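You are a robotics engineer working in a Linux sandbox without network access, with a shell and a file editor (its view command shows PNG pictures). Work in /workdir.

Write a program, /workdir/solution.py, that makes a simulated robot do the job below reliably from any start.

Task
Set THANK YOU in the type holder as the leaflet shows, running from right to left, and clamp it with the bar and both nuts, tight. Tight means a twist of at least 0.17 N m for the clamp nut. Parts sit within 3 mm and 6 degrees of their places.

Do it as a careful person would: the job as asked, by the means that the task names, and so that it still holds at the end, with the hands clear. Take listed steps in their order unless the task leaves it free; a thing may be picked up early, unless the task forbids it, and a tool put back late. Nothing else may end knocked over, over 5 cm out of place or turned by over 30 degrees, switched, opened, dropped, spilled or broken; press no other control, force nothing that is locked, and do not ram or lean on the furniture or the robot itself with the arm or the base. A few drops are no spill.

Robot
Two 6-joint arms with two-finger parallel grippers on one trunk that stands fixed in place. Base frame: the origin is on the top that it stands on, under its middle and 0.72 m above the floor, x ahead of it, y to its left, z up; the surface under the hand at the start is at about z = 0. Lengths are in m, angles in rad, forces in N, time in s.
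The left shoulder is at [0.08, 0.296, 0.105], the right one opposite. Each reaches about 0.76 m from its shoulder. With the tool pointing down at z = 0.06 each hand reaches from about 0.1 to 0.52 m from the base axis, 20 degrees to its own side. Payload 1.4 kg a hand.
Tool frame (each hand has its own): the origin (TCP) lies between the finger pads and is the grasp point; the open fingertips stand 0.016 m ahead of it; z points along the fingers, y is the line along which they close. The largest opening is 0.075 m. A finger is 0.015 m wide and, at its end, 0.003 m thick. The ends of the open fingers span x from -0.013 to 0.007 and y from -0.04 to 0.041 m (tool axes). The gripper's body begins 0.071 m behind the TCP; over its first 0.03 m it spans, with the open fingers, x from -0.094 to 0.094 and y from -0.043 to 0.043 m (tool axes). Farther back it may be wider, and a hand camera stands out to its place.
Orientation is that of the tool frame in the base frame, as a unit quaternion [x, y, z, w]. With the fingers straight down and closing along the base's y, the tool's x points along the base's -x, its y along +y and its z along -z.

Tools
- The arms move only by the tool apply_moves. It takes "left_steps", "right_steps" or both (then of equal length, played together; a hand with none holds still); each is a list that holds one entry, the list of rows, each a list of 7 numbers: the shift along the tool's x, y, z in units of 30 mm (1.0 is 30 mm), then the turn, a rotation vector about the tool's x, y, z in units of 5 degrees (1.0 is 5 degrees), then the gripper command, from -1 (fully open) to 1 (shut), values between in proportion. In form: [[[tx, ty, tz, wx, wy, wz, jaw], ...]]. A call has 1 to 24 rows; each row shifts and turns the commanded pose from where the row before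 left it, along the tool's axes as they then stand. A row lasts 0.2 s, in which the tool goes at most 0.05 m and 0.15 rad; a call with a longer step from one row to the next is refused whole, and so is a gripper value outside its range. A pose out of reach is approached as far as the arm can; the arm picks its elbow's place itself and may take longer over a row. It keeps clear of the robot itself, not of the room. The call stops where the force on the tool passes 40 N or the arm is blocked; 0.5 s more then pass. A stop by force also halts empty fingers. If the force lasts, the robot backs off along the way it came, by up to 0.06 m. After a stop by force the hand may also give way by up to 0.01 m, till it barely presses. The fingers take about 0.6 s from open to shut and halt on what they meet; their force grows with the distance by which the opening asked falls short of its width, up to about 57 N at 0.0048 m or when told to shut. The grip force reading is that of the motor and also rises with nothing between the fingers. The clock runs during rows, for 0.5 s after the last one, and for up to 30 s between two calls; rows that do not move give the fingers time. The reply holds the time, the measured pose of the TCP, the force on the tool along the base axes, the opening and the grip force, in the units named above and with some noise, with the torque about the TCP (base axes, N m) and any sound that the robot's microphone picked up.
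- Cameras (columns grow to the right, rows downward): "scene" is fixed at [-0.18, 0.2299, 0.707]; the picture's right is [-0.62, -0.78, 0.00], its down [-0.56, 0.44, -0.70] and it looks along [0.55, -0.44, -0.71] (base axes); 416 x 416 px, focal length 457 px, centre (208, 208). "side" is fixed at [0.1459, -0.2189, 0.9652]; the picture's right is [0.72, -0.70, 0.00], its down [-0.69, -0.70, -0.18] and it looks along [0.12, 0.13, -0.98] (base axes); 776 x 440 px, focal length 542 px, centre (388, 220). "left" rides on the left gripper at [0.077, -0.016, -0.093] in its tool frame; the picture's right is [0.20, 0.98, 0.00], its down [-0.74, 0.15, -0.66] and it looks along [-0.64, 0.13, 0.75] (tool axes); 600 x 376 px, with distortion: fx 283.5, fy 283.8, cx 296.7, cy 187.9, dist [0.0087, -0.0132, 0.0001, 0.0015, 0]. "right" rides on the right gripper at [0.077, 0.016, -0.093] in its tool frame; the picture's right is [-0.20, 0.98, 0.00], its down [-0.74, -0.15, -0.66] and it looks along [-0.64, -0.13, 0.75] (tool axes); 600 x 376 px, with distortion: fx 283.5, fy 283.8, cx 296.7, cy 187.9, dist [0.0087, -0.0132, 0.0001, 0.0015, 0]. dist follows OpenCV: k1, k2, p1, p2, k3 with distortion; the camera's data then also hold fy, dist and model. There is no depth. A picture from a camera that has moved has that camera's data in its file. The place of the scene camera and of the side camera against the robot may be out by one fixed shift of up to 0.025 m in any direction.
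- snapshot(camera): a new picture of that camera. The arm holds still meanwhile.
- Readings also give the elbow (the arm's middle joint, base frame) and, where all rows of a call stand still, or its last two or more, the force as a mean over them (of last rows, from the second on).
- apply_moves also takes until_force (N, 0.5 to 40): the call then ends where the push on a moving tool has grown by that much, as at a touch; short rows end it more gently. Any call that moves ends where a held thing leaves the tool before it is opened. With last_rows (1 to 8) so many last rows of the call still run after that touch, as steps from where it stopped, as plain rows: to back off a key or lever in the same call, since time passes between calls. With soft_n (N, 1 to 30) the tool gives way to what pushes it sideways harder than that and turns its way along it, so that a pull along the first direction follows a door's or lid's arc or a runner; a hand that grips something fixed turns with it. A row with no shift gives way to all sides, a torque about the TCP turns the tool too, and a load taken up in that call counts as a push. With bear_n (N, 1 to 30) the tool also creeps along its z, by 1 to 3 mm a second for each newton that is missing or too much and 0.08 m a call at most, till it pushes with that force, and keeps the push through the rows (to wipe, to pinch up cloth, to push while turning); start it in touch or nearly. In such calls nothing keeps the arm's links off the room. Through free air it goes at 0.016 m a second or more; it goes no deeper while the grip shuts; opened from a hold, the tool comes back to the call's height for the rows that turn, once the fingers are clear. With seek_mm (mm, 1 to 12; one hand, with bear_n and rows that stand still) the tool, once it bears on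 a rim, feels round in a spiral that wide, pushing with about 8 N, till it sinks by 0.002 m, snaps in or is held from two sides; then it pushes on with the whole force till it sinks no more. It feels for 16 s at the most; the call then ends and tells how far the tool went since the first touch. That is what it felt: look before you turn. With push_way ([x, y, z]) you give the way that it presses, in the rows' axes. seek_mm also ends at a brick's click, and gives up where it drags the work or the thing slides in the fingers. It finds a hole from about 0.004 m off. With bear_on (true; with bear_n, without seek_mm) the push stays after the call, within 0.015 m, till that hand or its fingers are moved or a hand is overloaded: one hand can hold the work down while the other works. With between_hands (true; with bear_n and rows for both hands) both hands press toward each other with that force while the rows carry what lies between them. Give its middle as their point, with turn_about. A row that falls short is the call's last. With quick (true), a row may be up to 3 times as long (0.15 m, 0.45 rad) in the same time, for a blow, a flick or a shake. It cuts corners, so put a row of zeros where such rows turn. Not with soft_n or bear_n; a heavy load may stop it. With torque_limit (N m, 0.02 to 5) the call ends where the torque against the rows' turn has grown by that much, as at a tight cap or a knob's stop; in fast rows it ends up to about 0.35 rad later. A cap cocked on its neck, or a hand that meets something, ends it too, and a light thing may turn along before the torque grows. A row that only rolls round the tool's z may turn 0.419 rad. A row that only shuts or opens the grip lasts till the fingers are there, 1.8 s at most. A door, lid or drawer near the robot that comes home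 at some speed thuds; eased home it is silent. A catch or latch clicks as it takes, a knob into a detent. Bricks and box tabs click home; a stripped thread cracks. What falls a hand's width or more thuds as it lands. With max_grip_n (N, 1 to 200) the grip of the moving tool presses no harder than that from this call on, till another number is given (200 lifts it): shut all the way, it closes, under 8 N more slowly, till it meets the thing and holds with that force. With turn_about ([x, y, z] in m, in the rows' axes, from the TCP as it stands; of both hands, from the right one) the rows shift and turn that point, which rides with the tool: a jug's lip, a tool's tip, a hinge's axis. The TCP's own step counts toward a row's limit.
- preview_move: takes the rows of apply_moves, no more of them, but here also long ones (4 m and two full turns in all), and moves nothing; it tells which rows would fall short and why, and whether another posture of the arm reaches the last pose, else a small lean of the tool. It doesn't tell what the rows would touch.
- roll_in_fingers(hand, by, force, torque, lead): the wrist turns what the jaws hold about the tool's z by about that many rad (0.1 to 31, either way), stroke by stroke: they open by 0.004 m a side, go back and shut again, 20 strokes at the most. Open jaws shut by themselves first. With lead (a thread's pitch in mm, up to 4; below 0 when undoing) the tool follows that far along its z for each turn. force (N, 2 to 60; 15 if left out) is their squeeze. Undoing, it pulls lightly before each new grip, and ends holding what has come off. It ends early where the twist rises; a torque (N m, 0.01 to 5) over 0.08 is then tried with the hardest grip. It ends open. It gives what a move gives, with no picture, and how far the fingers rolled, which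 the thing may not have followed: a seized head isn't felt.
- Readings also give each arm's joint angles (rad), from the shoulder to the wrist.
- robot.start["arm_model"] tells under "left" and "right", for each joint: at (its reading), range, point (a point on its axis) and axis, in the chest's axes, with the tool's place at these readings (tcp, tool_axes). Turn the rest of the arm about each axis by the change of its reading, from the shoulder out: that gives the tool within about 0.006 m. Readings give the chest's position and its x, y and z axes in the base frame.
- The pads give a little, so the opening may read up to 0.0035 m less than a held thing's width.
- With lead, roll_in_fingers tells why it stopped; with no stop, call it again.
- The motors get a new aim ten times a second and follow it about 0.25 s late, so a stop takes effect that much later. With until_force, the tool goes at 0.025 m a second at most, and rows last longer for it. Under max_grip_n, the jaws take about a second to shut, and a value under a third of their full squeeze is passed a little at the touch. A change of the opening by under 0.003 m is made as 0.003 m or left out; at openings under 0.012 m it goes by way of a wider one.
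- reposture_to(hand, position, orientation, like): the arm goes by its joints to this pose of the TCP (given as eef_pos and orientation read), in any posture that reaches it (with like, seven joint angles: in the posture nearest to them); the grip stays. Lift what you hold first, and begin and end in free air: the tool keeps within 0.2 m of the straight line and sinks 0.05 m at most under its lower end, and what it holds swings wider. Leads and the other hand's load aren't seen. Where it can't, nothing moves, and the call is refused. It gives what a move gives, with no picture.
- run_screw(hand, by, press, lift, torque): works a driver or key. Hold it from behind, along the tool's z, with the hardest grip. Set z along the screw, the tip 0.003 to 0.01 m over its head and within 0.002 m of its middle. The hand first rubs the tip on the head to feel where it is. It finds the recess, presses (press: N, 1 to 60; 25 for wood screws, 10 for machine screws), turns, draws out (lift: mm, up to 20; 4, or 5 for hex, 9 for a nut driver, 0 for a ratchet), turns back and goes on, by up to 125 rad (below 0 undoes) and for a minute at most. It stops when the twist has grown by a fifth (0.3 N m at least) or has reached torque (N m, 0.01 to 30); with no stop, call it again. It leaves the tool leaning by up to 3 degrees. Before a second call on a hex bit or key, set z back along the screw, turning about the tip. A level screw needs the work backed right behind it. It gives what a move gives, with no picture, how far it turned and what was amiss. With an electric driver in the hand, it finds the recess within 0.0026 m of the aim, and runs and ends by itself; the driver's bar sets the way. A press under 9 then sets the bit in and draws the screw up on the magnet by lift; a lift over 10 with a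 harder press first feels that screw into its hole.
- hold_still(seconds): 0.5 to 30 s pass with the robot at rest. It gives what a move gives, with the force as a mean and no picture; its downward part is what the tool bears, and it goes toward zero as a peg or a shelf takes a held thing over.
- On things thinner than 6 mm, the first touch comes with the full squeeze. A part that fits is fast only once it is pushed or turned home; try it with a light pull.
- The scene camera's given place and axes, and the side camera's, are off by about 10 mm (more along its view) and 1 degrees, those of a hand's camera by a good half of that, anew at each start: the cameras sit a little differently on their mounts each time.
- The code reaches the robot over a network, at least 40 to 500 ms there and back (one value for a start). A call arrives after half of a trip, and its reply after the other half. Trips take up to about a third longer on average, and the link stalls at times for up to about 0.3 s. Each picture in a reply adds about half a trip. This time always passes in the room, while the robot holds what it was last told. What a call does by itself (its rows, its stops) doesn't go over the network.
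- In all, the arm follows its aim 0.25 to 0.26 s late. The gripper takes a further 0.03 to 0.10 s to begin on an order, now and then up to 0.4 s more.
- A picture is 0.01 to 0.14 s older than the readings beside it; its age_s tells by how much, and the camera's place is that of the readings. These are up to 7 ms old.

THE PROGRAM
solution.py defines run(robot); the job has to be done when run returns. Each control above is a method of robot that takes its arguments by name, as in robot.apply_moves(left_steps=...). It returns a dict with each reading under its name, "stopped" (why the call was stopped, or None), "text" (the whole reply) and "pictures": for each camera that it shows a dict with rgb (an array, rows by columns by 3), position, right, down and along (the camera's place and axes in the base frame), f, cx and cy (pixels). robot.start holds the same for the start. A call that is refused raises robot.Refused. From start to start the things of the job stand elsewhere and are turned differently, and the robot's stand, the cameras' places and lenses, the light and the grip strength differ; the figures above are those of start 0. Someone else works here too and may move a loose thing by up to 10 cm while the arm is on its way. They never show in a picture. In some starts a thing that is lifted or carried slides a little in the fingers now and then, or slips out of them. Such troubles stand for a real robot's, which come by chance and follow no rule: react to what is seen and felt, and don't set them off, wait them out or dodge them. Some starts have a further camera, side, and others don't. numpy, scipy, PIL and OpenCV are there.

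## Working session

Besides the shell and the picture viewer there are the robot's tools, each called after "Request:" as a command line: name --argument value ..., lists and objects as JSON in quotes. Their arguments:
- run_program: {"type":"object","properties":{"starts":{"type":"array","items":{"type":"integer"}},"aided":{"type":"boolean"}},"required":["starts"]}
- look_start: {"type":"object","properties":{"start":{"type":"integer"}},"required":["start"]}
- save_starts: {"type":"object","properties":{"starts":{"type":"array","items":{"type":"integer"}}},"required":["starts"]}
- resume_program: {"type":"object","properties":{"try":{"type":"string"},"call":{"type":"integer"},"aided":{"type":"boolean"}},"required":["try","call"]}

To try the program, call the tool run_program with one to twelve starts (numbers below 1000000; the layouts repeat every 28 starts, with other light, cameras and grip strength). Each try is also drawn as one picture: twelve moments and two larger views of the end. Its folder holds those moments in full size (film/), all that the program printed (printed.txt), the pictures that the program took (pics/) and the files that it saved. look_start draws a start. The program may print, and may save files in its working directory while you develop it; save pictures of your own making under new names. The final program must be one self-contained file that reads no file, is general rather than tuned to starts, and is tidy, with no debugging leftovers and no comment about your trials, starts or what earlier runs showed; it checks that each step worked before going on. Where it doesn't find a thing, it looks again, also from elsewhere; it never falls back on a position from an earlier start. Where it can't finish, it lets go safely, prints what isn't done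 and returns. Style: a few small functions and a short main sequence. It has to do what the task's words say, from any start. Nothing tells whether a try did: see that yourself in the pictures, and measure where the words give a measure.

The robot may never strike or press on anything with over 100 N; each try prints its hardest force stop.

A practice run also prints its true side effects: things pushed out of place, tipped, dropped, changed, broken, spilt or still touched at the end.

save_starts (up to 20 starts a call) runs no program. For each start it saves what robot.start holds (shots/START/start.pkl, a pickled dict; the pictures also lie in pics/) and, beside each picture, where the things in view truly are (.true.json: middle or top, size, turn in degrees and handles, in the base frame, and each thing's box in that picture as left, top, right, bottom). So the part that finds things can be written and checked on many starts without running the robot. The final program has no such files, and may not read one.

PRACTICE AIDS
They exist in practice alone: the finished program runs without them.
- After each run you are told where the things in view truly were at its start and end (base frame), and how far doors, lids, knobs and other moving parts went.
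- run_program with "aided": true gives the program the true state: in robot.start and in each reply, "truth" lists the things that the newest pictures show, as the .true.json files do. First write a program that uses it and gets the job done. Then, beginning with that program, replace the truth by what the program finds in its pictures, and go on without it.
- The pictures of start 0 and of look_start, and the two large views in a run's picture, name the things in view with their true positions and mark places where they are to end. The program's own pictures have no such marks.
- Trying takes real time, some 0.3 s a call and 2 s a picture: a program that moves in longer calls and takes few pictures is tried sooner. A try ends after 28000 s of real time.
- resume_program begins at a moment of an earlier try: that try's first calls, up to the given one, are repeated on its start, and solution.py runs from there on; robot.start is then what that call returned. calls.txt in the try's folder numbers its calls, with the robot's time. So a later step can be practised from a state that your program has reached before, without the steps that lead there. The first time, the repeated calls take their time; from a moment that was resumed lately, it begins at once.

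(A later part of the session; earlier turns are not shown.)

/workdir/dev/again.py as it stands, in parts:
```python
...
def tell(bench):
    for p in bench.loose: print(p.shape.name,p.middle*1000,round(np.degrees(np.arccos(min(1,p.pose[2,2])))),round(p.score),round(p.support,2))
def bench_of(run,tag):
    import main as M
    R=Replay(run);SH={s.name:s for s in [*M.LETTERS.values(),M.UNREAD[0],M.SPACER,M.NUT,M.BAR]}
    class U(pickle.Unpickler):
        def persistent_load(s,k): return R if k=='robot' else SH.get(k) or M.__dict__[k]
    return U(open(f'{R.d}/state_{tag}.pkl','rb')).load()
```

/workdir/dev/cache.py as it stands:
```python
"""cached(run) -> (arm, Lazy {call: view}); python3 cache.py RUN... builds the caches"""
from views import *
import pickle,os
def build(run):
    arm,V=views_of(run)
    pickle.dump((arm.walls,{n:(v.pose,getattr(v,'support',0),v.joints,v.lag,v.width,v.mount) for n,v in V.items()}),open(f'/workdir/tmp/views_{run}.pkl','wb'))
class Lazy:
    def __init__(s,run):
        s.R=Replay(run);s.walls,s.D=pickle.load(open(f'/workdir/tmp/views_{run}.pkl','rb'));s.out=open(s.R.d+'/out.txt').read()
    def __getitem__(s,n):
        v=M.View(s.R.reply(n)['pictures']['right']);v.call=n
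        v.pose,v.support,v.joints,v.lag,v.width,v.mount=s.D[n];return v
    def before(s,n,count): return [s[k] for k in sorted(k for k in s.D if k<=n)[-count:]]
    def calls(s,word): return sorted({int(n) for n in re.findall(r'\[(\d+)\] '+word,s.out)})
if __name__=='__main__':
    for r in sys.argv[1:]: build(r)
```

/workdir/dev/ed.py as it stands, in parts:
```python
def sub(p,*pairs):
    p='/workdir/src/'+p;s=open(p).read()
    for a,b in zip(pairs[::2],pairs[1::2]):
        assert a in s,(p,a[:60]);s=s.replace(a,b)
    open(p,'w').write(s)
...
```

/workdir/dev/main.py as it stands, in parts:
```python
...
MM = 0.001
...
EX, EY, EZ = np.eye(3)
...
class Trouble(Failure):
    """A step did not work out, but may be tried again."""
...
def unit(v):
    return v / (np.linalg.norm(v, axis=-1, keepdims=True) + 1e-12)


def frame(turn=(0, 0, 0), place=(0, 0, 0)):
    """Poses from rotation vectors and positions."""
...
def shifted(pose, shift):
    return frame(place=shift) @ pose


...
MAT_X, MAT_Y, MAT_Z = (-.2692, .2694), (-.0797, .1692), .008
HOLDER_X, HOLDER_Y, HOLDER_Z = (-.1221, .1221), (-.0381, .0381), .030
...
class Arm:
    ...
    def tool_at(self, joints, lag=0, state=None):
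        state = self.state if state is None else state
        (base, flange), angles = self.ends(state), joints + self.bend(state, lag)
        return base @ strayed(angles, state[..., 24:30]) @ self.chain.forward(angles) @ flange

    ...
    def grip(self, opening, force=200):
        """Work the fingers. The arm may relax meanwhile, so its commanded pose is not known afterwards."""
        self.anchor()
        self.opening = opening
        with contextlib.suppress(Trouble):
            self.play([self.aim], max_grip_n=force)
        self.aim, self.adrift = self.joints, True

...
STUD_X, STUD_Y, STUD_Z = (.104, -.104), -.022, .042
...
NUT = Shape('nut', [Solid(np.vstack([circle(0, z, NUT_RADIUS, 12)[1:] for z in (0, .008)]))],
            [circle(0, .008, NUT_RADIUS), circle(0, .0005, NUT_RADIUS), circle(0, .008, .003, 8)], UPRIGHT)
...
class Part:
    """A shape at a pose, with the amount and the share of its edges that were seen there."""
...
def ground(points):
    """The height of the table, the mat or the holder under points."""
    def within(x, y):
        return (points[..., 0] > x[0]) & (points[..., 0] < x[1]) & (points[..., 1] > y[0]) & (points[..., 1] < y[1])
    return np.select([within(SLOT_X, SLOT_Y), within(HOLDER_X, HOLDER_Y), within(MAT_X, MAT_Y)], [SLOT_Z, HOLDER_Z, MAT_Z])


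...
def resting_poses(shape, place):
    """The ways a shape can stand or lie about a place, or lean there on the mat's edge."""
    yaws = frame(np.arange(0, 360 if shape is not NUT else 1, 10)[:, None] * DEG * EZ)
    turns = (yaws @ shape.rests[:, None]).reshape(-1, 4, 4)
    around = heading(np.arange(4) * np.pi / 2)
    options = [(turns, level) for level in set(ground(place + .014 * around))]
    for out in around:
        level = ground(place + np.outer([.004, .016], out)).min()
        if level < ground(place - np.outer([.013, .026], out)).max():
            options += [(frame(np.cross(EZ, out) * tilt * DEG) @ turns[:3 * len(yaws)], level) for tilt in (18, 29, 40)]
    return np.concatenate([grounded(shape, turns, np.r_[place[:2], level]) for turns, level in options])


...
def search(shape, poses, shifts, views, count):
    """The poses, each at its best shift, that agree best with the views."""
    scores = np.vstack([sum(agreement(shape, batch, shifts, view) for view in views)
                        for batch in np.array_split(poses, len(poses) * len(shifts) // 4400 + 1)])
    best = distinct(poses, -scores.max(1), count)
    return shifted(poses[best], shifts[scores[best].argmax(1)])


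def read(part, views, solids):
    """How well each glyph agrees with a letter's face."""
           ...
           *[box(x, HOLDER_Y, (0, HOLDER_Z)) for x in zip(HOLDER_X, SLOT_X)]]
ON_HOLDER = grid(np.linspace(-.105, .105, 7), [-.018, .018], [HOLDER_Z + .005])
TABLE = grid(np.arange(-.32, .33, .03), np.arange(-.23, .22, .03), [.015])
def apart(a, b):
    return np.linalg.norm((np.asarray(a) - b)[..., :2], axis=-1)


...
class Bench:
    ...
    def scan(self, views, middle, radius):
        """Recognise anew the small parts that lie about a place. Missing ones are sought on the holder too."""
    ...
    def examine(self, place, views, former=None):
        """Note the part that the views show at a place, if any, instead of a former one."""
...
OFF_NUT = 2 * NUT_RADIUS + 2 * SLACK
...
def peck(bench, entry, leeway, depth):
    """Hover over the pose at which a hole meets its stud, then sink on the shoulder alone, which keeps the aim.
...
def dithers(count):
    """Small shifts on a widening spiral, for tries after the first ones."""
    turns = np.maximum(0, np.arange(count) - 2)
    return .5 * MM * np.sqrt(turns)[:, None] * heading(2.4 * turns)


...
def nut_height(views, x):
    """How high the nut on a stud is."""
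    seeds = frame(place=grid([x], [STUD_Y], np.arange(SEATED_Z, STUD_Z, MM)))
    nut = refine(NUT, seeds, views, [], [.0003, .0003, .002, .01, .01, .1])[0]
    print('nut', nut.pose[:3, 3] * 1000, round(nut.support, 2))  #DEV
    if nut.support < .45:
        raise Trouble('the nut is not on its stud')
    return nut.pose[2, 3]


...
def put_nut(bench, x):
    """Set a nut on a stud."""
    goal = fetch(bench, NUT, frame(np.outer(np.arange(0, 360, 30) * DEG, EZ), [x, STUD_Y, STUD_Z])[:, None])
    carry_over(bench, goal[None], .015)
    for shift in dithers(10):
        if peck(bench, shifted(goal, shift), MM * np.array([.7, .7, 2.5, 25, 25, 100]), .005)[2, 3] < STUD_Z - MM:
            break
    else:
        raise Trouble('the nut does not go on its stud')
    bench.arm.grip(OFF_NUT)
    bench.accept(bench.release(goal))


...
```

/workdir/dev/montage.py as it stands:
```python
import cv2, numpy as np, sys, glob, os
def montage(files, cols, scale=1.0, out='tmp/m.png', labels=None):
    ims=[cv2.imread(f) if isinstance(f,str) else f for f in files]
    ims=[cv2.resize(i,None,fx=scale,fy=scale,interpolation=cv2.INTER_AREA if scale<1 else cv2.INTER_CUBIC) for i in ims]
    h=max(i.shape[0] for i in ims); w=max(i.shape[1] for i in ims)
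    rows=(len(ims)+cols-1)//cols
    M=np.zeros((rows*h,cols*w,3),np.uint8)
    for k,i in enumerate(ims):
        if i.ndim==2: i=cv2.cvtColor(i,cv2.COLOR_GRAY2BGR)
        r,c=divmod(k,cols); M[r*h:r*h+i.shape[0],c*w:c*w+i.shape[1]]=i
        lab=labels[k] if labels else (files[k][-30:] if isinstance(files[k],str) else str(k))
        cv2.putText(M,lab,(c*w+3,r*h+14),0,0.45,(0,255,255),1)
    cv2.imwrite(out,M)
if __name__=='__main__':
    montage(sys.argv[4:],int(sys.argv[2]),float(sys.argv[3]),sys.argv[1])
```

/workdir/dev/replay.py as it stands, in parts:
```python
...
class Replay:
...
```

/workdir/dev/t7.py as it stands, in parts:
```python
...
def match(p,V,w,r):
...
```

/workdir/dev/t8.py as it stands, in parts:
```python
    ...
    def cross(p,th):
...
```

View /workdir/tmp/a.png

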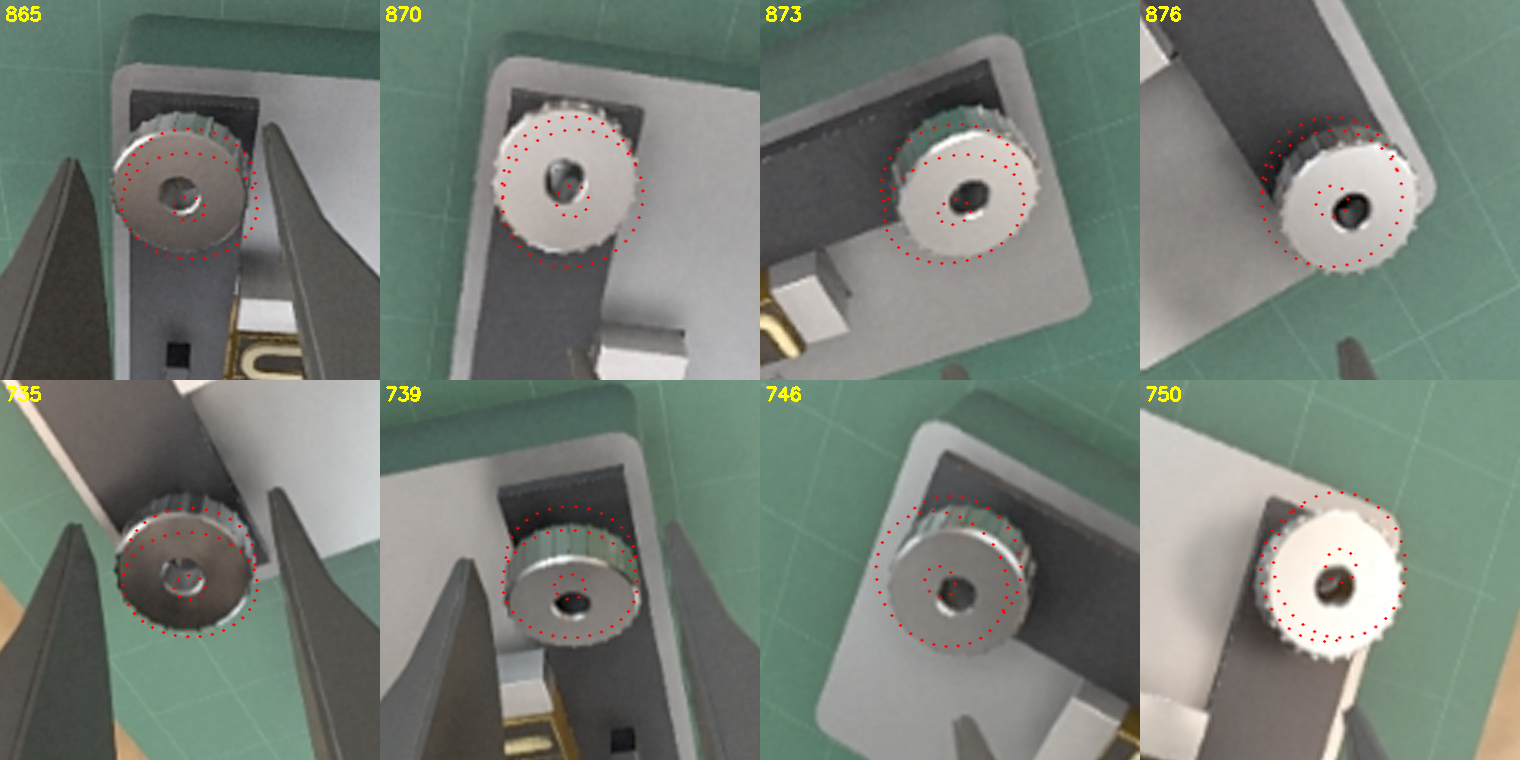

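```bash
cd /workdir; python3 - <<'E'
import glob,re
for f in sorted(glob.glob('runs/03[2-9]_*/out.txt')):
    L=open(f).read().splitlines();last=None;miss=None
    for i,l in enumerate(L):
        if ' miss ' in l:miss=l
        if '] peck' in l and 'hold nut' in L[i-1]:
            if '163' in f and int(re.match(r'\[(\d+)',l)[1])>900:continue
            nuts=[]
            for m in L[i+1:]:
                if '] peck' in m or 'CHECKP' in m:break
                if '] nut ' in m:nuts.append(re.sub(r'.*\[[^\]]*? ([\d.]+) *\] ([\d.]+)',r'\1/\2',m))
            print(f[5:17],l[:60].replace('peck',''),'|',re.sub(r'.*miss ','',miss)[:19],'|',' '.join(nuts[:5]),len(nuts))
E
```

```text
032_start34/ [774]  [-0.19  1.24 -0.85  0.91  0.42 -1.84] | [-0.05 -0.22  0.5   |  0
032_start34/ [785]  [-0.14  0.69 -1.01 -0.31 -0.16 -1.69] | [ 0.25 -0.02  0.7   | 40.15/0.68 40.19/0.7 39.6/0.68 38.97/0.72 38.03/0.64 12
032_start34/ [954]  [ 0.21  0.47 -2.53  0.27  0.17 -0.55] | [ 0.14  0.38 -0.88  | 40.26/0.75 40.17/0.77 39.54/0.7 39.06/0.72 38.42/0.71 12
032_start48/ [760]  [ 0.41  0.1  -2.34  0.11  0.75 -0.86] | [-0.42 -0.11  0.06  | 39.55/0.65 39.44/0.65 39.8/0.66 39.02/0.64 38.08/0.65 12
032_start48/ [967]  [ 0.38  0.15 -2.15  0.68 -0.2  -0.55] | [-0.07  0.48 -1.28  | 40.15/0.74 40.07/0.75 38.85/0.66 38.23/0.7 38./0.69 12
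032_start54/ [1636]  [-1.14  0.78 -0.57  0.46  0.35  0.87] | [-0.2   0.23  0.73  |  0
032_start54/ [1642]  [ 0.57  0.12 -2.51 -0.19 -0.29 -1.91] | [-0.34  0.09  0.83  | 40.03/0.75 40.03/0.75 39.72/0.68 39.05/0.68 38.71/0.71 12
032_start54/ [1838]  [-0.05  0.1  -2.2   0.04 -0.04  2.96] | [ 0.05 -0.07 -1.55  | 40.13/0.75 40.12/0.74 39.41/0.71 39.26/0.65 38.35/0.71 12
032_start58/ [760]  [ 0.   -0.37 -1.95 -0.2  -0.09  1.1 ] | [-0.   -0.67 -0.5   | 39.9/0.74 39.69/0.74 39.75/0.67 39.28/0.62 38.59/0.63 12
032_start58/ [927]  [ 0.16 -0.02 -2.52  0.66 -0.18 -0.54] | [ 0.15 -0.23 -1.16  | 39.64/0.68 39.58/0.66 38.98/0.71 38.56/0.71 38.26/0.6 12
034_start65/ [836]  [-0.13 -0.35 -1.75  0.06 -0.16  0.16] | [-0.03 -0.43  0.36  | 40.02/0.71 40.03/0.72 38.86/0.62 38.05/0.68 38.08/0.7 12
034_start65/ [1002]  [ 0.88  0.36 -1.5   0.12 -0.59  1.31] | [-0.29 -0.25 -0.47  | 39.68/0.77 39.6/0.78 39.51/0.75 38.59/0.69 38./0.73 12
034_start68/ [799]  [ 0.33  0.06 -2.44  0.13  0.3   0.42] | [-0.22  0.04  0.54  | 39.9/0.66 39.79/0.66 39.56/0.69 38.77/0.7 38.34/0.7 12
034_start68/ [960]  [ 0.84  0.07 -2.92 -0.42 -0.14  0.45] | [-0.16  0.42 -0.19  | 40.51/0.72 40.52/0.73 38.68/0.69 38.51/0.73 38.26/0.7 12
034_start70/ [814]  [-1.44  0.13 -0.78  0.28  0.15 -0.47] | [-0.27  0.22 -1.41  |  0
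034_start70/ [822]  [ 0.61 -0.21 -2.81  0.03 -0.07  2.83] | [ 0.31  0.36  0.53  | 40.22/0.76 40.2/0.77 39.64/0.69 38.71/0.68 38.3/0.63 12
034_start70/ [989]  [-0.37  0.25 -1.69 -0.16  0.22 -0.01] | [ 0.12 -0.31  1.8   | 40.13/0.7 40.06/0.71 39.02/0.72 38.56/0.7 38.08/0.71 12
034_start72/ [842]  [ 0.17 -0.24 -2.42 -0.2  -0.1  -0.02] | [-0.12  0.03 -0.43  | 39.83/0.75 39.68/0.72 39.61/0.71 38.87/0.68 38.44/0.68 12
034_start72/ [1014]  [ 0.12  0.35 -2.36 -0.54  0.51 -1.37] | [-0.58  0.27  0.32  | 39.53/0.69 39.6/0.68 39.22/0.72 38.46/0.73 37.91/0.67 12
034_start74/ [758]  [ 0.23  0.32 -2.42 -0.04  0.02  0.15] | [-0.35 -0.01 -1.7   | 40.01/0.79 39.94/0.79 39.54/0.67 38.69/0.72 38.52/0.68 13
034_start74/ [973]  [-0.01  0.5  -2.69 -0.05  0.21  1.96] | [ 0.13 -0.23 -1.83  | 40./0.79 40.05/0.78 39.42/0.65 38.88/0.66 38.2/0.66 12
034_start81/ [752]  [ 0.52 -0.52 -3.24 -0.38 -0.21 -0.07] | [-0.19  0.    0.46  | 39.9/0.69 39.87/0.7 39.71/0.64 38.99/0.61 38.49/0.69 12
034_start81/ [920]  [-0.39  0.26 -1.19 -0.05  0.19 -2.54] | [ 0.18 -0.03  0.01  | 40.27/0.74 40.19/0.73 39.2/0.68 38.84/0.7 38.09/0.76 12
036_start111 [929]  [ 2.68 -0.04  0.33 -0.   -1.09 -2.73] | [-0.25 -0.13  0.76  |  0
036_start111 [934]  [ 0.07 -0.46 -2.    0.25 -0.07  0.2 ] | [-0.23 -0.4  -1.75  | 39.66/0.72 39.59/0.74 39.36/0.6 38.69/0.59 38.12/0.63 12
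036_start111 [1228]  [ 0.24 -0.27 -1.87  0.08  0.1  -0.63] | [ 0.28 -0.1   0.51  | 39.97/0.73 39.87/0.74 39.17/0.74 38.58/0.73 37.8/0.74 14
036_start115 [777]  [ 0.    0.55 -1.61  0.1   0.17  0.83] | [-0.03 -0.36  0.31  | 39.9/0.78 39.88/0.78 39.4/0.72 38.98/0.71 38.27/0.74 12
036_start115 [982]  [-0.01  0.39 -2.91  0.32 -0.06 -0.57] | [ 0.11  0.25  0.73  | 39.56/0.72 39.56/0.7 39.38/0.75 38.5/0.71 38.12/0.75 12
036_start84/ [645]  [-0.05 -0.13 -2.15  0.25 -0.11  0.13] | [-0.3   0.17 -0.9   | 40.25/0.77 40.22/0.78 39.63/0.7 39./0.7 38.5/0.74 12
036_start84/ [815]  [-0.6   0.86 -0.96  0.47 -0.21  0.2 ] | [-0.16 -0.06  0.96  |  0
036_start84/ [822]  [-0.74  0.87 -0.87  0.34 -0.09 -1.08] | [ 0.23 -0.26 -1.92  |  0
036_start84/ [828]  [-0.68  0.85 -1.04  0.41 -0.38  0.39] | [ 0.31  0.09  0.86  | 39.94/0.71 40.08/0.72 39.62/0.73 38.58/0.75 38.36/0.75 12
036_start95/ [841]  [ 0.55 -0.26 -2.85  0.02 -0.3  -1.06] | [ 0.23 -0.32  0.49  | 39.85/0.77 39.91/0.79 39.88/0.69 39.14/0.75 38.57/0.72 13
036_start95/ [1030]  [-0.43  0.44 -1.33  0.08  0.06  0.2 ] | [ 0.31 -0.31 -1.    | 40.19/0.76 40.2/0.76 39.59/0.7 38.93/0.7 38.49/0.68 12
036_start97/ [759]  [ 0.23 -0.02 -2.32 -0.16 -0.19  1.1 ] | [ 0.23  0.32  0.82  | 39.9/0.7 39.87/0.7 39.42/0.73 39.18/0.75 38.29/0.7 12
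038_start113 [799]  [-0.59  0.32 -0.84  0.13 -0.14 -1.44] | [-0.58 -0.15 -0.49  |  0
038_start113 [809]  [-0.43  0.34 -0.79  0.64 -0.72  1.17] | [ 0.19  0.01  0.41  |  0
038_start113 [816]  [-1.05  0.18 -0.76  0.33  0.63 -0.85] | [-0.18  0.11  0.46  |  0
038_start113 [829]  [-0.28  0.06 -0.86 -0.   -0.28 -1.36] | [-0.01  0.01  1.76  |  0
038_start113 [835]  [-0.52  0.8  -1.05  0.31 -0.12 -1.51] | [ 0.46 -0.33  0.87  | 40.13/0.78 39.27/0.61 38.75/0.67 38.34/0.68 37.84/0.67 11
038_start113 [1011]  [ 0.09 -0.38 -1.45 -0.21  0.33  0.37] | [0.5  0.2  0.18 0.1 | 40.06/0.72 39.18/0.71 38.67/0.7 38.16/0.65 37.35/0.74 11
038_start122 [693]  [-0.46 -0.23 -0.87  0.27  0.04 -2.22] | [ 0.18 -0.33 -1.34  |  0
038_start122 [699]  [-0.45 -0.2  -1.08  0.15  0.03 -1.08] | [ 0.19 -0.15  0.88  | 40.33/0.76 39.47/0.76 38.91/0.66 38.41/0.65 37.84/0.73 11
038_start122 [903]  [ 0.58 -0.03 -2.2   0.08 -0.19 -0.89] | [ 0.34 -0.29 -0.53  | 39.5/0.79 39.18/0.69 38.9/0.67 38.1/0.64 37.68/0.69 11
038_start127 [874]  [ 0.14 -0.09 -1.75 -0.2   0.14 -0.18] | [ 0.31  0.08 -0.16  | 40.3/0.79 39.08/0.73 38.69/0.74 38.04/0.75 37.82/0.69 11
038_start127 [1041]  [ 0.11 -0.15 -2.07 -0.42  0.12 -0.  ] | [ 0.42 -0.13  0.44  | 40.32/0.74 39.82/0.66 38.91/0.65 38.39/0.66 37.86/0.66 10
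038_start128 [731]  [-0.17 -0.01 -1.73  0.02  0.29 -0.09] | [ 0.08 -0.53 -0.43  | 40.01/0.74 39.54/0.72 38.84/0.72 38.28/0.75 37.45/0.72 11
038_start128 [919]  [-0.01 -0.05 -2.54 -0.13  0.3   0.95] | [-0.12  0.2   0.11  | 39.53/0.67 39.37/0.73 38.56/0.68 38.23/0.74 37.53/0.7 11
038_start133 [793]  [ 0.29 -0.19 -2.33  0.02 -0.3  -0.95] | [ 0.1  -0.5  -0.7   | 39.7/0.75 39.77/0.63 39.13/0.67 38.45/0.64 38.13/0.72 11
038_start133 [998]  [-0.27 -0.14 -1.85 -0.09  0.49  0.3 ] | [-0.22 -0.21 -0.85  | 40.25/0.72 39.36/0.71 39.27/0.65 38.31/0.68 37.43/0.73 11
038_start139 [852]  [ 0.37 -0.09 -2.23 -0.63 -0.13 -0.51] | [ 0.23  0.13 -1.39  | 39.96/0.74 39.09/0.61 38.92/0.7 38.22/0.68 37.29/0.69 11
038_start139 [1083]  [ 0.05 -0.11 -2.26 -0.32 -0.1   0.9 ] | [-0.22 -0.   -0.07  | 39.99/0.72 39.37/0.72 38.65/0.75 37.68/0.71 37.25/0.7 10
039_start145 [979]  [ 0.35 -0.22 -2.31 -0.34  0.08 -0.13] | [-0.21  0.42  1.44  | 40.11/0.81 39.62/0.7 39.01/0.76 38.48/0.72 37.89/0.75 11
039_start145 [1196]  [ 0.32  0.14 -1.83 -0.3   0.15  0.08] | [-0.26 -0.29 -0.59  | 39.68/0.77 39.34/0.76 38.65/0.74 38.34/0.78 37.62/0.75 11
039_start147 [657]  [ 0.38 -0.39 -2.63 -0.09  0.11  1.64] | [ 0.04 -0.54 -0.18  | 39.98/0.71 39.56/0.71 39.1/0.7 38.39/0.66 37.88/0.75 11
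039_start147 [863]  [-0.62 -1.15 -1.51  0.24  0.09  1.13] | [ 0.14 -0.19  0.01  | 35.68/0.4 34.55/0.36 2
039_start148 [711]  [ 0.18 -0.13 -2.04 -0.45 -0.34 -1.27] | [ 0.3  -0.32 -0.59  | 39.87/0.81 39.36/0.7 39./0.7 38.35/0.72 37.98/0.71 11
039_start148 [900]  [-0.1   0.05 -1.79  0.08 -0.16  1.65] | [-0.02  0.17  0.77  | 40.45/0.64 39.35/0.68 38.74/0.71 38.5/0.67 37.4/0.66 11
039_start153 [866]  [ 0.55  0.23 -2.27 -0.09  0.44  1.25] | [ 0.32  0.01 -0.49  | 40.08/0.64 39.23/0.66 38.4/0.59 38.09/0.63 37.54/0.67 11
039_start153 [1166]  [ 0.14 -0.11 -2.18 -0.21 -0.13  0.26] | [-0.49  0.01 -1.23  | 40.04/0.73 39.04/0.61 38.4/0.75 37.85/0.67 37.26/0.76 11
039_start157 [1082]  [ 1.21 -0.3  -3.55 -0.39 -0.7  -0.91] | [-0.13  0.04 -0.84  | 40.24/0.72 39.84/0.67 39.11/0.76 38.56/0.73 38.01/0.74 12
039_start157 [1268]  [ 0.14  0.   -2.   -0.13  0.07  0.51] | [-0.1   0.62 -0.88  | 40.21/0.7 39.57/0.72 38.76/0.73 38.39/0.7 37.52/0.66 11
039_start162 [803]  [-0.46 -0.19 -1.28  0.23  0.12  0.83] | [-0.39  0.3  -0.27  | 40.12/0.72 39.6/0.7 39.12/0.74 38.47/0.71 37.65/0.71 11
039_start162 [1105]  [ 0.08 -0.05 -2.24 -0.03  0.42  1.71] | [-0.41 -0.11  0.89  | 39.61/0.76 39.38/0.75 39./0.72 38.3/0.77 37.48/0.76 11
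039_start163 [733]  [-1.36 -0.4  -1.1   0.25  0.66  0.81] | [-0.26  0.1   1.    | 36.48/0.51 39.17/0.42 38.04/0.3 3
```

```bash
cd /workdir/dev; cat replay.py | head -50; cat > d2.py <<'E'
from again import *
from main import *
import glob,re
np.set_printoptions(suppress=True,linewidth=200,precision=2)
for f in sorted(glob.glob('../runs/03[2-9]_*/out.txt')):
    L=open(f).read().splitlines();run=f.split('/')[2];R=None
    for i,l in enumerate(L):
        if '] peck' in l and 'hold nut' in L[i-1]:
            n=int(re.match(r'\[(\d+)',l)[1])
            if '163' in f and n>900:continue
            if R is None: R=Replay(run);b=bench_of(run,12);arm=b.arm
            g=np.array(re.search(r'peck \[(.*)\]',l)[1].split(),float)[:3]
            j=np.delete(R.L[n-1][2]['right_joint angles'],2);T=arm.tool_at(j);eye=(T@arm.mount)[:3,3]
            x=STUD_X[int(T[0,3]<0)];p=np.array([x,STUD_Y,STUD_Z+.007])+g*MM;ray=unit(p-eye)
            side=unit(np.cross(ray,EZ));up=np.cross(side,ray);d=g+[0,0,2]
            nx=[m for m in L[i+1:i+3] if '] nut ' in m]
            print(run,n,g,'side %.2f up %.2f along %.2f'%(d@side,d@up,d@ray),'perched at',(g-ray*g[2]/ray[2])[:2],'|',nx[0][-32:] if nx else '')
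E
OMP_NUM_THREADS=1 timeout 500 python3 d2.py
```

```text
import pickle,cv2,numpy as np,sys,glob,os
sys.path.insert(0,'/workdir/dev')
def load(run):
    d=run if os.path.isdir(run) else sorted(glob.glob(f'/workdir/runs/{run}*'),key=len)[0]
    L=[]
    with open(d+'/log.pkl','rb') as f:
        while True:
            try:L.append(pickle.load(f))
            except EOFError:break
    return d,L
class Refused(Exception):pass
class End(BaseException):pass
class Replay:
    Refused=Refused
    def __init__(s,run):
        s.d,s.L=load(run);s.start=s.L[0][2];s.n=0
    def number(s,n):
        if not hasattr(s,'_no') or callable(s._no):
            ks=sorted({int(os.path.basename(f).split('_')[0]) for f in glob.glob(s.d+'/pics/*.png')})
            s._no=dict(zip([i for i,e in enumerate(s.L) if isinstance(e[2],dict) and e[2].get('pictures')],ks))
        return s._no[n]
    def reply(s,n):
        name,kw,r=s.L[n]
        if isinstance(r,dict) and r.get('pictures') and n:
            k=s.number(n)
            r=dict(r);r['pictures']={c:dict(p,rgb=cv2.imread(f'{s.d}/pics/{k:03d}_{c}.png')[...,::-1].copy()) for c,p in r['pictures'].items()}
        return r
    def __getattr__(s,name):
        def call(**kw):
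            s.n+=1
            if s.n>=len(s.L):raise End()
            if s.L[s.n][0]!=name: print('DIVERGED at',s.n,name,s.L[s.n][0]);raise End()
            r=s.reply(s.n)
            if isinstance(r,str):raise Refused(r)
            return r
        return call
def draw(view,models,scale=1,im=None,col=(0,0,255),solids=()):
    if im is None: im=cv2.resize(view.rgb[...,::-1].copy(),None,fx=scale,fy=scale,interpolation=cv2.INTER_CUBIC)
    for P in models:
        if P.ndim==3:P=P[:,0]
        P=P[view.sees(P,solids)]
        for u in (view.project(P)+.5)*scale-.5: cv2.circle(im,tuple((u*16).astype(int)),10,col,-1,cv2.LINE_AA,4)
    return im
np.set_printoptions(suppress=True,linewidth=200,precision=2)Traceback (most recent call last):
  File "/workdir/dev/d2.py", line 13, in <module>
    j=np.delete(R.L[n-1][2]['right_joint angles'],2);T=arm.tool_at(j);eye=(T@arm.mount)[:3,3]
                                                       ~~~~~~~~~~~^^^
  File "/workdir/dev/main.py", line 489, in tool_at
    (base, flange), angles = self.ends(state), joints + self.bend(state, lag)
                                                        ~~~~~~~~~^^^^^^^^^^^^
  File "/workdir/dev/main.py", line 485, in bend
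    return state[..., 6:12] + state[..., 30:] - lag * (PLAY + state[..., 12:18])
           ~~~~~~~~~~~~~~~~~^~~~~~~~~~~~~~~~~
ValueError: operands could not be broadcast together with shapes (6,) (0,) 
```

```bash
cd /workdir/dev; sed -i 's/03\[2-9\]/03[4-9]/' d2.py; OMP_NUM_THREADS=1 timeout 500 python3 d2.py
```

```text
034_start65 836 [-0.13 -0.35 -1.75] side 0.37 up 0.14 along -0.21 perched at [-1.35  0.05] |  nut [103.97 -22.26  40.02] 0.71
034_start65 1002 [ 0.88  0.36 -1.5 ] side 0.60 up -0.31 along -0.83 perched at [1.9  0.05] | t [-103.8   -21.78   39.68] 0.77
034_start68 799 [ 0.33  0.06 -2.44] side 0.30 up -0.38 along 0.26 perched at [ 1.42 -1.42] |  nut [104.21 -22.06  39.9 ] 0.66
034_start68 960 [ 0.84  0.07 -2.92] side 0.21 up 0.12 along 1.22 perched at [-1.15 -0.63] | t [-104.09  -22.05   40.51] 0.72
034_start70 814 [-1.44  0.13 -0.78] side 0.85 up -0.24 along -1.67 perched at [-1.86  0.5 ] | 
034_start70 822 [ 0.61 -0.21 -2.81] side -0.21 up 0.01 along 1.01 perched at [-1.01  1.05] |  nut [103.97 -21.95  40.22] 0.76
034_start70 989 [-0.37  0.25 -1.69] side -0.17 up -0.16 along -0.49 perched at [-1.52  0.5 ] | ut [-104.07  -21.88   40.13] 0.7
034_start72 842 [ 0.17 -0.24 -2.42] side 0.29 up -0.28 along 0.32 perched at [-1.09 -1.42] |  nut [104.09 -22.2   39.83] 0.75
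034_start72 1014 [ 0.12  0.35 -2.36] side 0.31 up -0.37 along 0.18 perched at [1.77 0.74] | t [-103.88  -21.9    39.53] 0.69
034_start74 758 [ 0.23  0.32 -2.42] side -0.05 up 0.08 along 0.57 perched at [-0.92 -0.94] |  nut [104.1  -22.03  40.01] 0.79
034_start74 973 [-0.01  0.5  -2.69] side 0.04 up 0.02 along 0.85 perched at [ 0.17 -1.35] | t [-103.95  -21.94   40.  ] 0.79
034_start81 752 [ 0.52 -0.52 -3.24] side -0.20 up -0.18 along 1.42 perched at [-0.67  1.6 ] |  nut [104.09 -21.87  39.9 ] 0.69
034_start81 920 [-0.39  0.26 -1.19] side -0.12 up 0.11 along -0.92 perched at [-1.21  0.54] | t [-104.05  -21.84   40.27] 0.74
036_start111 929 [ 2.68 -0.04  0.33] side 2.55 up 2.09 along -1.32 perched at [2.76 0.21] | 
036_start111 934 [ 0.07 -0.46 -2.  ] side 0.18 up -0.34 along -0.26 perched at [-0.32 -1.96] |  nut [103.98 -22.12  39.66] 0.72
036_start111 1228 [ 0.24 -0.27 -1.87] side 0.16 up -0.17 along -0.30 perched at [ 0.61 -1.69] | t [-103.88  -22.11   39.97] 0.73
036_start115 777 [ 0.    0.55 -1.61] side -0.29 up -0.13 along -0.60 perched at [-0.66  1.63] |  nut [104.19 -21.73  39.9 ] 0.78
036_start115 982 [-0.01  0.39 -2.91] side 0.27 up -0.37 along 0.88 perched at [ 1.72 -1.29] | t [-103.83  -22.03   39.56] 0.72
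036_start84 645 [-0.05 -0.13 -2.15] side 0.14 up -0.11 along 0.10 perched at [-1.69  0.18] |  nut [103.9  -22.06  40.25] 0.77
036_start84 815 [-0.6   0.86 -0.96] side -0.51 up -0.09 along -1.38 perched at [-1.26  1.18] | 
036_start84 822 [-0.74  0.87 -0.87] side -0.43 up -0.15 along -1.54 perched at [-1.33  1.18] | 
036_start84 828 [-0.68  0.85 -1.04] side -0.46 up -0.20 along -1.36 perched at [-1.39  1.2 ] | t [-103.98  -21.67   39.94] 0.71
036_start95 841 [ 0.55 -0.26 -2.85] side -0.33 up -0.13 along 0.98 perched at [-0.67  1.66] |  nut [104.27 -21.86  39.85] 0.77
036_start95 1030 [-0.43  0.44 -1.33] side -0.35 up 0.03 along -0.84 perched at [-1.49  0.65] | t [-104.05  -21.8    40.19] 0.76
036_start97 759 [ 0.23 -0.02 -2.32] side -0.21 up -0.14 along 0.30 perched at [-0.37  1.84] | ] nut [104.23 -21.95  39.9 ] 0.7
038_start113 799 [-0.59  0.32 -0.84] side -0.13 up 0.20 along -1.32 perched at [-1.22  0.51] | 
038_start113 809 [-0.43  0.34 -0.79] side -0.23 up 0.36 along -1.26 perched at [-1.03  0.49] | 
038_start113 816 [-1.05  0.18 -0.76] side 0.13 up -0.11 along -1.63 perched at [-1.59  0.34] | 
038_start113 829 [-0.28  0.06 -0.86] side 0.03 up 0.49 along -1.07 perched at [-0.94  0.27] | 
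038_start113 835 [-0.52  0.8  -1.05] side -0.61 up -0.01 along -1.20 perched at [-1.29  1.03] |  nut [104.01 -22.19  40.13] 0.78
038_start113 1011 [ 0.09 -0.38 -1.45] side 0.18 up 0.05 along -0.65 perched at [-0.17 -1.44] | t [-103.78  -21.98   40.06] 0.72
038_start122 693 [-0.46 -0.23 -0.87] side 0.06 up 0.32 along -1.20 perched at [-1.13 -0.47] | 
038_start122 699 [-0.45 -0.2  -1.08] side 0.03 up 0.20 along -1.02 perched at [-1.28 -0.51] |  nut [103.97 -21.94  40.33] 0.76
038_start122 903 [ 0.58 -0.03 -2.2 ] side 0.20 up -0.55 along -0.19 perched at [ 2.21 -0.72] | t [-103.94  -21.91   39.5 ] 0.79
038_start127 874 [ 0.14 -0.09 -1.75] side 0.13 up 0.23 along -0.13 perched at [-1.17 -0.56] |  nut [104.16 -22.08  40.3 ] 0.79
038_start127 1041 [ 0.11 -0.15 -2.07] side 0.18 up 0.00 along 0.09 perched at [-1.38 -0.68] | t [-104.    -22.07   40.32] 0.74
038_start128 731 [-0.17 -0.01 -1.73] side 0.05 up 0.03 along -0.31 perched at [-1.42  0.33] |  nut [104.09 -22.08  40.01] 0.74
038_start128 919 [-0.01 -0.05 -2.54] side -0.05 up -0.32 along 0.44 perched at [1.9  0.02] | t [-104.01  -21.9    39.53] 0.67
038_start133 793 [ 0.29 -0.19 -2.33] side 0.34 up -0.17 along 0.28 perched at [-0.9  -1.61] |  nut [104.12 -22.1   39.7 ] 0.75
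038_start133 998 [-0.27 -0.14 -1.85] side -0.13 up -0.13 along -0.29 perched at [-1.16 -1.27] | t [-104.04  -22.2    40.25] 0.72
038_start139 852 [ 0.37 -0.09 -2.23] side -0.18 up 0.13 along 0.39 perched at [-0.87  1.02] |  nut [104.04 -21.89  39.96] 0.74
038_start139 1083 [ 0.05 -0.11 -2.26] side 0.08 up -0.08 along 0.26 perched at [-1.51  0.6 ] | t [-103.93  -21.88   39.99] 0.72
039_start145 979 [ 0.35 -0.22 -2.31] side -0.07 up 0.13 along 0.50 perched at [-1.02  1.01] |  nut [104.15 -21.81  40.11] 0.81
039_start145 1196 [ 0.32  0.14 -1.83] side 0.19 up -0.12 along -0.31 perched at [ 1.78 -0.12] | t [-103.96  -21.84   39.68] 0.77
039_start147 657 [ 0.38 -0.39 -2.63] side -0.14 up 0.02 along 0.82 perched at [-0.63  1.43] |  nut [104.21 -21.97  39.98] 0.71
039_start147 863 [-0.62 -1.15 -1.51] side 1.16 up -0.19 along -0.76 perched at [-1.76 -1.14] | ut [-103.94  -22.77   35.68] 0.4
039_start148 711 [ 0.18 -0.13 -2.04] side 0.06 up 0.14 along 0.17 perched at [-1.42  0.43] |  nut [104.09 -21.99  39.87] 0.81
039_start148 900 [-0.1   0.05 -1.79] side -0.07 up 0.06 along -0.22 perched at [-1.44 -0.28] | t [-104.2   -22.05   40.45] 0.64
039_start153 866 [ 0.55  0.23 -2.27] side 0.58 up -0.26 along 0.15 perched at [ 1.46 -1.09] |  nut [104.33 -22.04  40.08] 0.64
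039_start153 1166 [ 0.14 -0.11 -2.18] side 0.16 up -0.16 along 0.10 perched at [-0.24 -1.62] | t [-103.7   -22.21   40.04] 0.73
039_start157 1082 [ 1.21 -0.3  -3.55] side 0.28 up 0.01 along 1.97 perched at [-1.56 -0.24] |  nut [103.88 -22.09  40.24] 0.72
039_start157 1268 [ 0.14  0.   -2.  ] side 0.14 up -0.00 along -0.00 perched at [ 0.17 -1.53] | ut [-103.93  -22.05   40.21] 0.7
039_start162 803 [-0.46 -0.19 -1.28] side 0.03 up 0.03 along -0.87 perched at [-1.35 -0.5 ] |  nut [104.04 -22.02  40.12] 0.72
039_start162 1105 [ 0.08 -0.05 -2.24] side -0.01 up -0.22 along 0.13 perched at [ 1.63 -0.74] | t [-103.97  -21.99   39.61] 0.76
039_start163 733 [-1.36 -0.4  -1.1 ] side 0.99 up -0.26 along -1.33 perched at [-2.1  -0.01] |  nut [103.75 -22.44  36.48] 0.51
```

```bash
cd /workdir/dev; python3 - <<'E'
from ed import *
sub('e_parts.py','''    """The ways a shape can stand or lie about a place, or lean there on the mat's edge."""''','''    """The ways a shape can stand or lie about a place, or lean there on the mat's edge. A nut may lie on the bar or a stud."""''',
"""    options = [(turns, level) for level in set(ground(place + .014 * around))]
""","""    perches = [HOLDER_Z + .004, HOLDER_Z + .012] if shape is NUT and ground(place) > MAT_Z else []
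    options = [(turns, level) for level in {*ground(place + .014 * around), *perches}]
""")
sub('g_bench.py',"[HOLDER_Z + .005])","[HOLDER_Z + .008])")
sub('i_job.py','''    """Set a nut on a stud."""
''','''    """Set a nut on a stud. It is on when the camera sees it in line with where the thread begins."""
    arm, thread = bench.arm, np.array([x, STUD_Y, STUD_Z - 2 * MM])
''',"""    for shift in dithers(10):
        if peck(bench, shifted(goal, shift), MM * np.array([.7, .7, 2.5, 25, 25, 100]), .005)[2, 3] < STUD_Z - MM:
            break
    else:
        raise Trouble('the nut does not go on its stud')
    bench.arm.grip(OFF_NUT)
""","""    for tries, shift in enumerate(dithers(10)):
        miss = peck(bench, shifted(goal, shift), MM * np.array([.7, .7, 2.5, 25, 25, 100]), .005)[:3, 3] - thread
        print('off line', np.cross(miss, unit(thread - (arm.tool @ arm.mount)[:3, 3])) * 1000)  #DEV
        if np.linalg.norm(np.cross(miss, unit(thread - (arm.tool @ arm.mount)[:3, 3]))) < (.75 + .05 * tries) * MM:
            break
    else:
        raise Trouble('the nut does not go on its stud')
    arm.grip(OFF_NUT)
""","if nut.support < .45:","if nut.support < .5:")
E
python3 build.py none
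cat > d3.py <<'E'
from again import *
from cache import Lazy
import main as M
from main import *
for run,x,ns,tag in (('039_start147',-.104,[876,887],13),('039_start163',.104,[750,760],12)):
    L=Lazy(run)
    for n in ns:
        b=bench_of(run,tag);b.loose=[p for p in b.loose if p.shape is not NUT]
        p=Part(NUT,frame(place=[x,STUD_Y,STUD_Z]));b.loose.insert(0,p)
        b.scan(L.before(n,3),p.middle,.06);tell(b)
        print('from the holder places')
        b.loose=[]
        for place in ON_HOLDER[apart(ON_HOLDER,p.middle)<.06]:b.examine(place,L.before(n,3))
E
OMP_NUM_THREADS=1 timeout 500 python3 d3.py
```

```text
1895 lines
examine True nut nut [-106.64  -23.67   45.46] 8 35 0.7 3
nut [-106.64  -23.67   45.46] 8 35 0.7
from the holder places
examine True nut nut [-106.51  -23.78   45.69] 9 38 0.74 3
nut [-106.51  -23.78   45.69] 9 38 0.74
from the holder places
examine True nut nut [101.11 -21.77  45.52] 9 37 0.71 3
nut [101.11 -21.77  45.52] 9 37 0.71
from the holder places
examine True nut nut [101.17 -21.81  45.42] 8 41 0.76 3
nut [101.17 -21.81  45.42] 8 41 0.76
from the holder places
```

```bash
cd /workdir; awk -F'[][]' '$2>=576 && $2<680' runs/039_start148/out.txt | grep -v miss | cut -c1-170; echo; awk -F'[][]' '$2>=872 && $2<1010' runs/039_start157/out.txt | grep -v miss | cut -c1-150; echo;  awk -F'[][]' '$2>=485 && $2<626' runs/039_start157/out.txt | grep -v miss | cut -c1-150
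```

```text
[576] sight spacer [ 0.24 -0.11 -0.09  0.07  0.02  0.62] 5 0.5 0.66
[576] CHECKPOINT 11 call 576 t 1100.8
[590] inspect bar [-0.06  0.83 -0.06  0.4   0.01  0.04] 334 0.74
[590] plan bar 2 7.3 way 0 2 2.1 tool z [ 0.05  0.09 -0.99] [-40.     9.    17.13]
[594] sight bar [ 0.02  0.17 -0.24 -0.13  0.18  0.08] 76 0.68 0.68
[597] sight bar [-0.78 -0.04 -0.07 -0.24 -0.35 -0.1 ] 70 0.64 0.64
[606] grasp 0 18.4 5.4
[607] hold bar [-0.8   0.47  1.85 -0.6  -1.62 -0.02] -23 -6 0.29 0.0054 MOVED
[607] lay_bar: the bar is not in the hand
[611] set_down 0 [  0. 120.  18.] [0. 0. 1.] [ 0.01  0.37 -0.93]
[612] hold bar [0.06 0.35 2.65 0.95 0.38 0.57] -19 -3 0.35 0.0054 MOVED
[636] inspect bar [1.84 0.36 0.13 0.5  0.12 1.02] 302 0.75
[636] plan bar 0 0.3 way 0 2 0.3 tool z [-0.    0.01 -1.  ] [ 0.   0.  21.6]
[640] sight bar [ 0.15 -0.03 -0.01  0.07 -0.25 -0.1 ] 54 0.64 0.56
[642] sight bar [-0.19  0.16  0.02  0.39  0.06  0.12] 46 0.63 0.58
[647] grasp 0 6.0 5.4
[648] hold bar [-0.19 -0.03 -0.01  0.09  0.29  0.13] 47 47 0.74 0.0054 
[654] hold bar [-0.35 -0.19  0.02  0.88 -0.04  0.12] 39 39 0.68 0.0054 
[659] hold bar [ 0.34 -0.14  0.03  0.69 -0.85  0.02] 45 48 0.73 0.0054 
[659] peck [  0.65  -0.   -10.37  -0.59   1.06   0.07]
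[677] inspect bar [ 0.9   0.03 -0.04  1.58  0.12  0.14] 253 0.68
[677] CHECKPOINT 12 call 677 t 1295.4

[872] sight spacer [ 0.15 -0.12 -0.06  0.    0.02  0.23] 7 0.53 0.77
[872] CHECKPOINT 11 call 872 t 1712.1
[887] inspect bar [-0.48 -0.06  0.45 -0.33 -0.49 -0.17] 463 0.82
[887] plan bar 2 8.4 way 5 16 8.4 tool z [ 0.01  0.01 -1.  ] [20. -0. 23.]
[892] sight bar [ 0.52 -0.05 -0.25  0.28  0.26  0.1 ] 76 0.8 0.71
[897] sight bar [-0.26  0.77 -0.01 -0.38  0.28  0.04] 61 0.83 0.66
[902] grasp 0 6.0 5.5
[903] hold bar [ 0.47 -0.12  0.    0.46  0.14  0.15] 37 48 0.7 0.0055 
[908] hold bar [-0.02  0.21 -0.01 -0.18  0.26 -0.19] 30 40 0.63 0.0055 
[920] hold bar [ 0.06 -0.16  0.01 -0.1  -0.4   0.19] 38 49 0.72 0.0055 
[920] peck [ 0.15 -0.11  0.9   0.52 -0.34  0.11]
[922] hold bar [ 0.01  0.14  0.   -0.18 -0.17 -0.07] 35 47 0.69 0.0055 
[927] hold bar [-0.26  0.2   0.02 -0.38 -0.83 -0.16] 23 33 0.57 0.0055 
[927] peck [ 0.26  1.26  1.12  0.98 -0.43 -0.34]
[929] hold bar [-0.08  0.19  0.01 -0.18 -0.27 -0.19] 28 42 0.62 0.0055 
[935] hold bar [ 0.11 -0.15  0.01 -0.09 -0.5  -0.08] 28 37 0.62 0.0055 
[935] peck [-0.41  0.41  0.33  0.22 -0.09 -0.12]
[937] hold bar [ 0.   -0.07 -0.   -0.01  0.13  0.13] 32 48 0.66 0.0055 
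[940] hold bar [-0.26  0.03  0.01 -0.18 -0.39  0.16] 27 40 0.61 0.0055 
[940] peck [ 1.23  1.18  0.92  0.75 -0.71  0.  ]
[942] hold bar [ 0.11  0.02  0.   -0.27 -0.23 -0.03] 25 36 0.59 0.0055 
[945] hold bar [ 0.16 -0.05 -0.01 -0.02 -0.04 -0.13] 34 47 0.68 0.0055 
[945] peck [-0.87 -0.06 -0.16  0.52  0.32  0.3 ]
[947] hold bar [-0.03  0.01 -0.01 -0.08  0.07  0.07] 34 45 0.68 0.0055 
[956] hold bar [ 0.01 -0.05 -0.01  0.13  0.06  0.05] 35 47 0.69 0.0055 
[956] peck [ 0.23 -1.47  0.02 -0.63 -0.13 -0.19]
[958] hold bar [-0.06 -0.02 -0.    0.08  0.01 -0.01] 35 49 0.7 0.0055 
[961] hold bar [-0.01 -0.04 -0.    0.    0.17  0.07] 35 46 0.69 0.0055 
[961] peck [ 0.18 -0.15  0.06 -0.03  0.04  0.15]
[963] hold bar [ 0.13 -0.01 -0.01 -0.01  0.23  0.06] 37 48 0.71 0.0055 
[975] hold bar [-0.33 -0.    0.   -0.06 -0.47 -0.08] 28 44 0.63 0.0055 
[975] peck [ 1.58  1.99  0.81  0.9  -0.56  0.14]
[977] hold bar [ 0.04  0.17 -0.   -0.13  0.24 -0.1 ] 34 48 0.68 0.0055 
[980] hold bar [-0.11 -0.03  0.01 -0.28 -0.5   0.1 ] 27 38 0.62 0.0055 
[980] peck [ 0.08 -0.01  0.62  0.18 -0.62  0.13]
[982] hold bar [ 3.31  0.41 -0.33 -1.05  0.68 -0.32] 25 39 0.75 0.0055 MOVED
[991] hold bar [ 0.11 -0.02 -0.02 -0.22  0.35  0.13] 38 41 0.71 0.0055 
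[991] peck [ 0.14  0.84 -8.7  -0.5   0.56  0.05]
[1009] inspect bar [ 0.04 -0.48  0.01  0.53 -0.04 -0.03] 460 0.8
[1009] CHECKPOINT 12 call 1009 t 1959.3

[485] sight K [-0.32  0.32 -0.17  0.1  -0.09 -0.15] 32 0.71 0.78
[485] CHECKPOINT 6 call 485 t 924.2
[496] examine True spacer spacer [-220.05  -42.47   18.03] 0 95 0.78 3
[496] plan spacer 12 10.4 way 8 12 9.8 tool z [-0.15 -0.25 -0.96] [-2.65  5.54 28.48]
[500] sight spacer [-0.23 -0.07 -0.12  0.06  0.38  0.23] 37 0.81 0.74
[502] sight spacer [ 0.05  0.03 -0.11  0.13  0.37 -0.06] 37 0.8 0.79
[507] grasp 0 18.0 17.0
[508] hold spacer [ -9.81   0.26   0.11   0.99 -29.11   0.49] -10 11 0.58 0.017 MOVED
[512] hold spacer [ 0.01 -0.29  0.01  0.07 -0.06  0.16] 9 15 0.51 0.017 
[516] hold spacer [ 0.03  0.2  -0.    0.05 -0.18  0.  ] 14 19 0.59 0.017 
[517]  step (-6, 3, -4, 12) [-0.    0.18  0.77 -0.07  0.05  0.12] [0.7 0.3 3.6]
[518]  step (-6, -7, -5, 10) [ 0.41  1.56  1.72  0.51  0.11 -0.29] [2.4 7.6 0.5]
[519]  step (-6, -7, -6, -2) [ 0.14  1.34  2.1   0.54 -0.34  0.37] [-2.7 -6.8 -0.2]
[520]  step (-6, -4, -9, -1) [-0.03 -0.85  4.91 -0.28 -0.32  0.19] [-1.2  1.7  6.9]
[521]  step (3, 0, -8) [-2.96 -2.45  4.55 -0.32 -0.05  0.24] [-1.8  8.7  3.6]
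[522]  step (0, 0, -11) [-0.09 -2.51  6.6  -0.17  0.    0.07] [-3.   1.9  7.7]
[527] sight spacer [ 0.42 -1.35 -0.03 -0.01  0.03  1.21] -2 0.27 0.81
[538] sight spacer [-0.22  0.16  0.07  0.06 -0.02  2.1 ] -10 0.26 0.83
[538] seat_type: the spacer does not sit in the slot
[549] examine False spacer spacer [-22.12  -0.89  30.66] 171 14 0.47 3
[549] examine True None spacer [-21.49  -1.92  31.52] 116 20 0.6 2
[549] plan spacer 216 18.5 way 0 2 3.3 tool z [ 0.08  0.15 -0.99] [ 0.   15.39  5.5 ]
[553] sight spacer [-1.45  2.64  0.07  0.25 -0.08  6.24] 10 0.58 0.73
[555] sight spacer [ 0.28 -0.06  0.05  0.22 -0.34 -0.95] 7 0.49 0.71
[560] grasp 0 10.0 9.1
[561] hold spacer [ 0.26 -0.3   0.    0.19 -0.03 -0.27] 6 9 0.49 0.0091 
[564] set_down 0 [112.09  94.57  22.25] [ 0.79 -0.46 -0.41] [ 0.09 -0.05 -0.99]
[565] hold spacer [-0.05 -0.16 -0.01  0.36  0.04 -0.31] 7 11 0.51 0.0091 
[583] examine True spacer spacer [112.37  95.02  17.95] 0 95 0.78 3
[583] plan spacer 0 0.7 way 0 1 0.2 tool z [ 0. -0. -1.] [-4.4  2.5 28.5]
[587] sight spacer [ 0.15  0.15 -0.1   0.06 -0.5   0.12] 38 0.84 0.79
[590] sight spacer [-0.2   0.19  0.04  0.1  -0.08  0.22] 40 0.84 0.76
[601] grasp 0 18.0 16.8
[602] hold spacer [-0.67 -0.13  0.    0.3  -0.12 -0.04] 33 33 0.82 0.0168 
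[606] hold spacer [-0.09 -0.11  0.02  0.28  0.31  0.06] 25 29 0.7 0.0168 
[614] hold spacer [ 0.03  0.01  0.02  0.16 -0.27  0.07] 29 34 0.76 0.0168 
[615]  step (-6, 3, -4, 12) [-0.52 -0.44 -0.78  0.13  0.32 -0.12] [-0.7  0.2  2.8]
[616]  step (-6, -7, -5, 10) [-1.64  7.13 -0.25  1.55  0.34 -0.12] [-0.4 -4.7 -2. ]
[617]  step (-6, -7, -6, -2) [-1.67  4.54 -1.69  1.26  0.08  0.43] [-4.1 -5.1 -3.1]
[618]  step (-6, -4, -9, -1) [-1.91  1.43  1.28  0.18  0.17  0.29] [3.8 7.1 1.6]
[619]  step (3, 0, -8) [-3.37 -0.3  -0.41 -0.24  0.27  0.15] [1.5 7.2 1.3]
[620]  step (0, 0, -11) [-1.26  0.05  0.57 -0.02  0.3  -0.  ] [ 1.3 -0.2  3.4]
[625] sight spacer [ 0.23 -0.07 -0.01  0.01  0.02 -0.23] 10 0.64 0.77
[625] CHECKPOINT 7 call 625 t 1219.3
```

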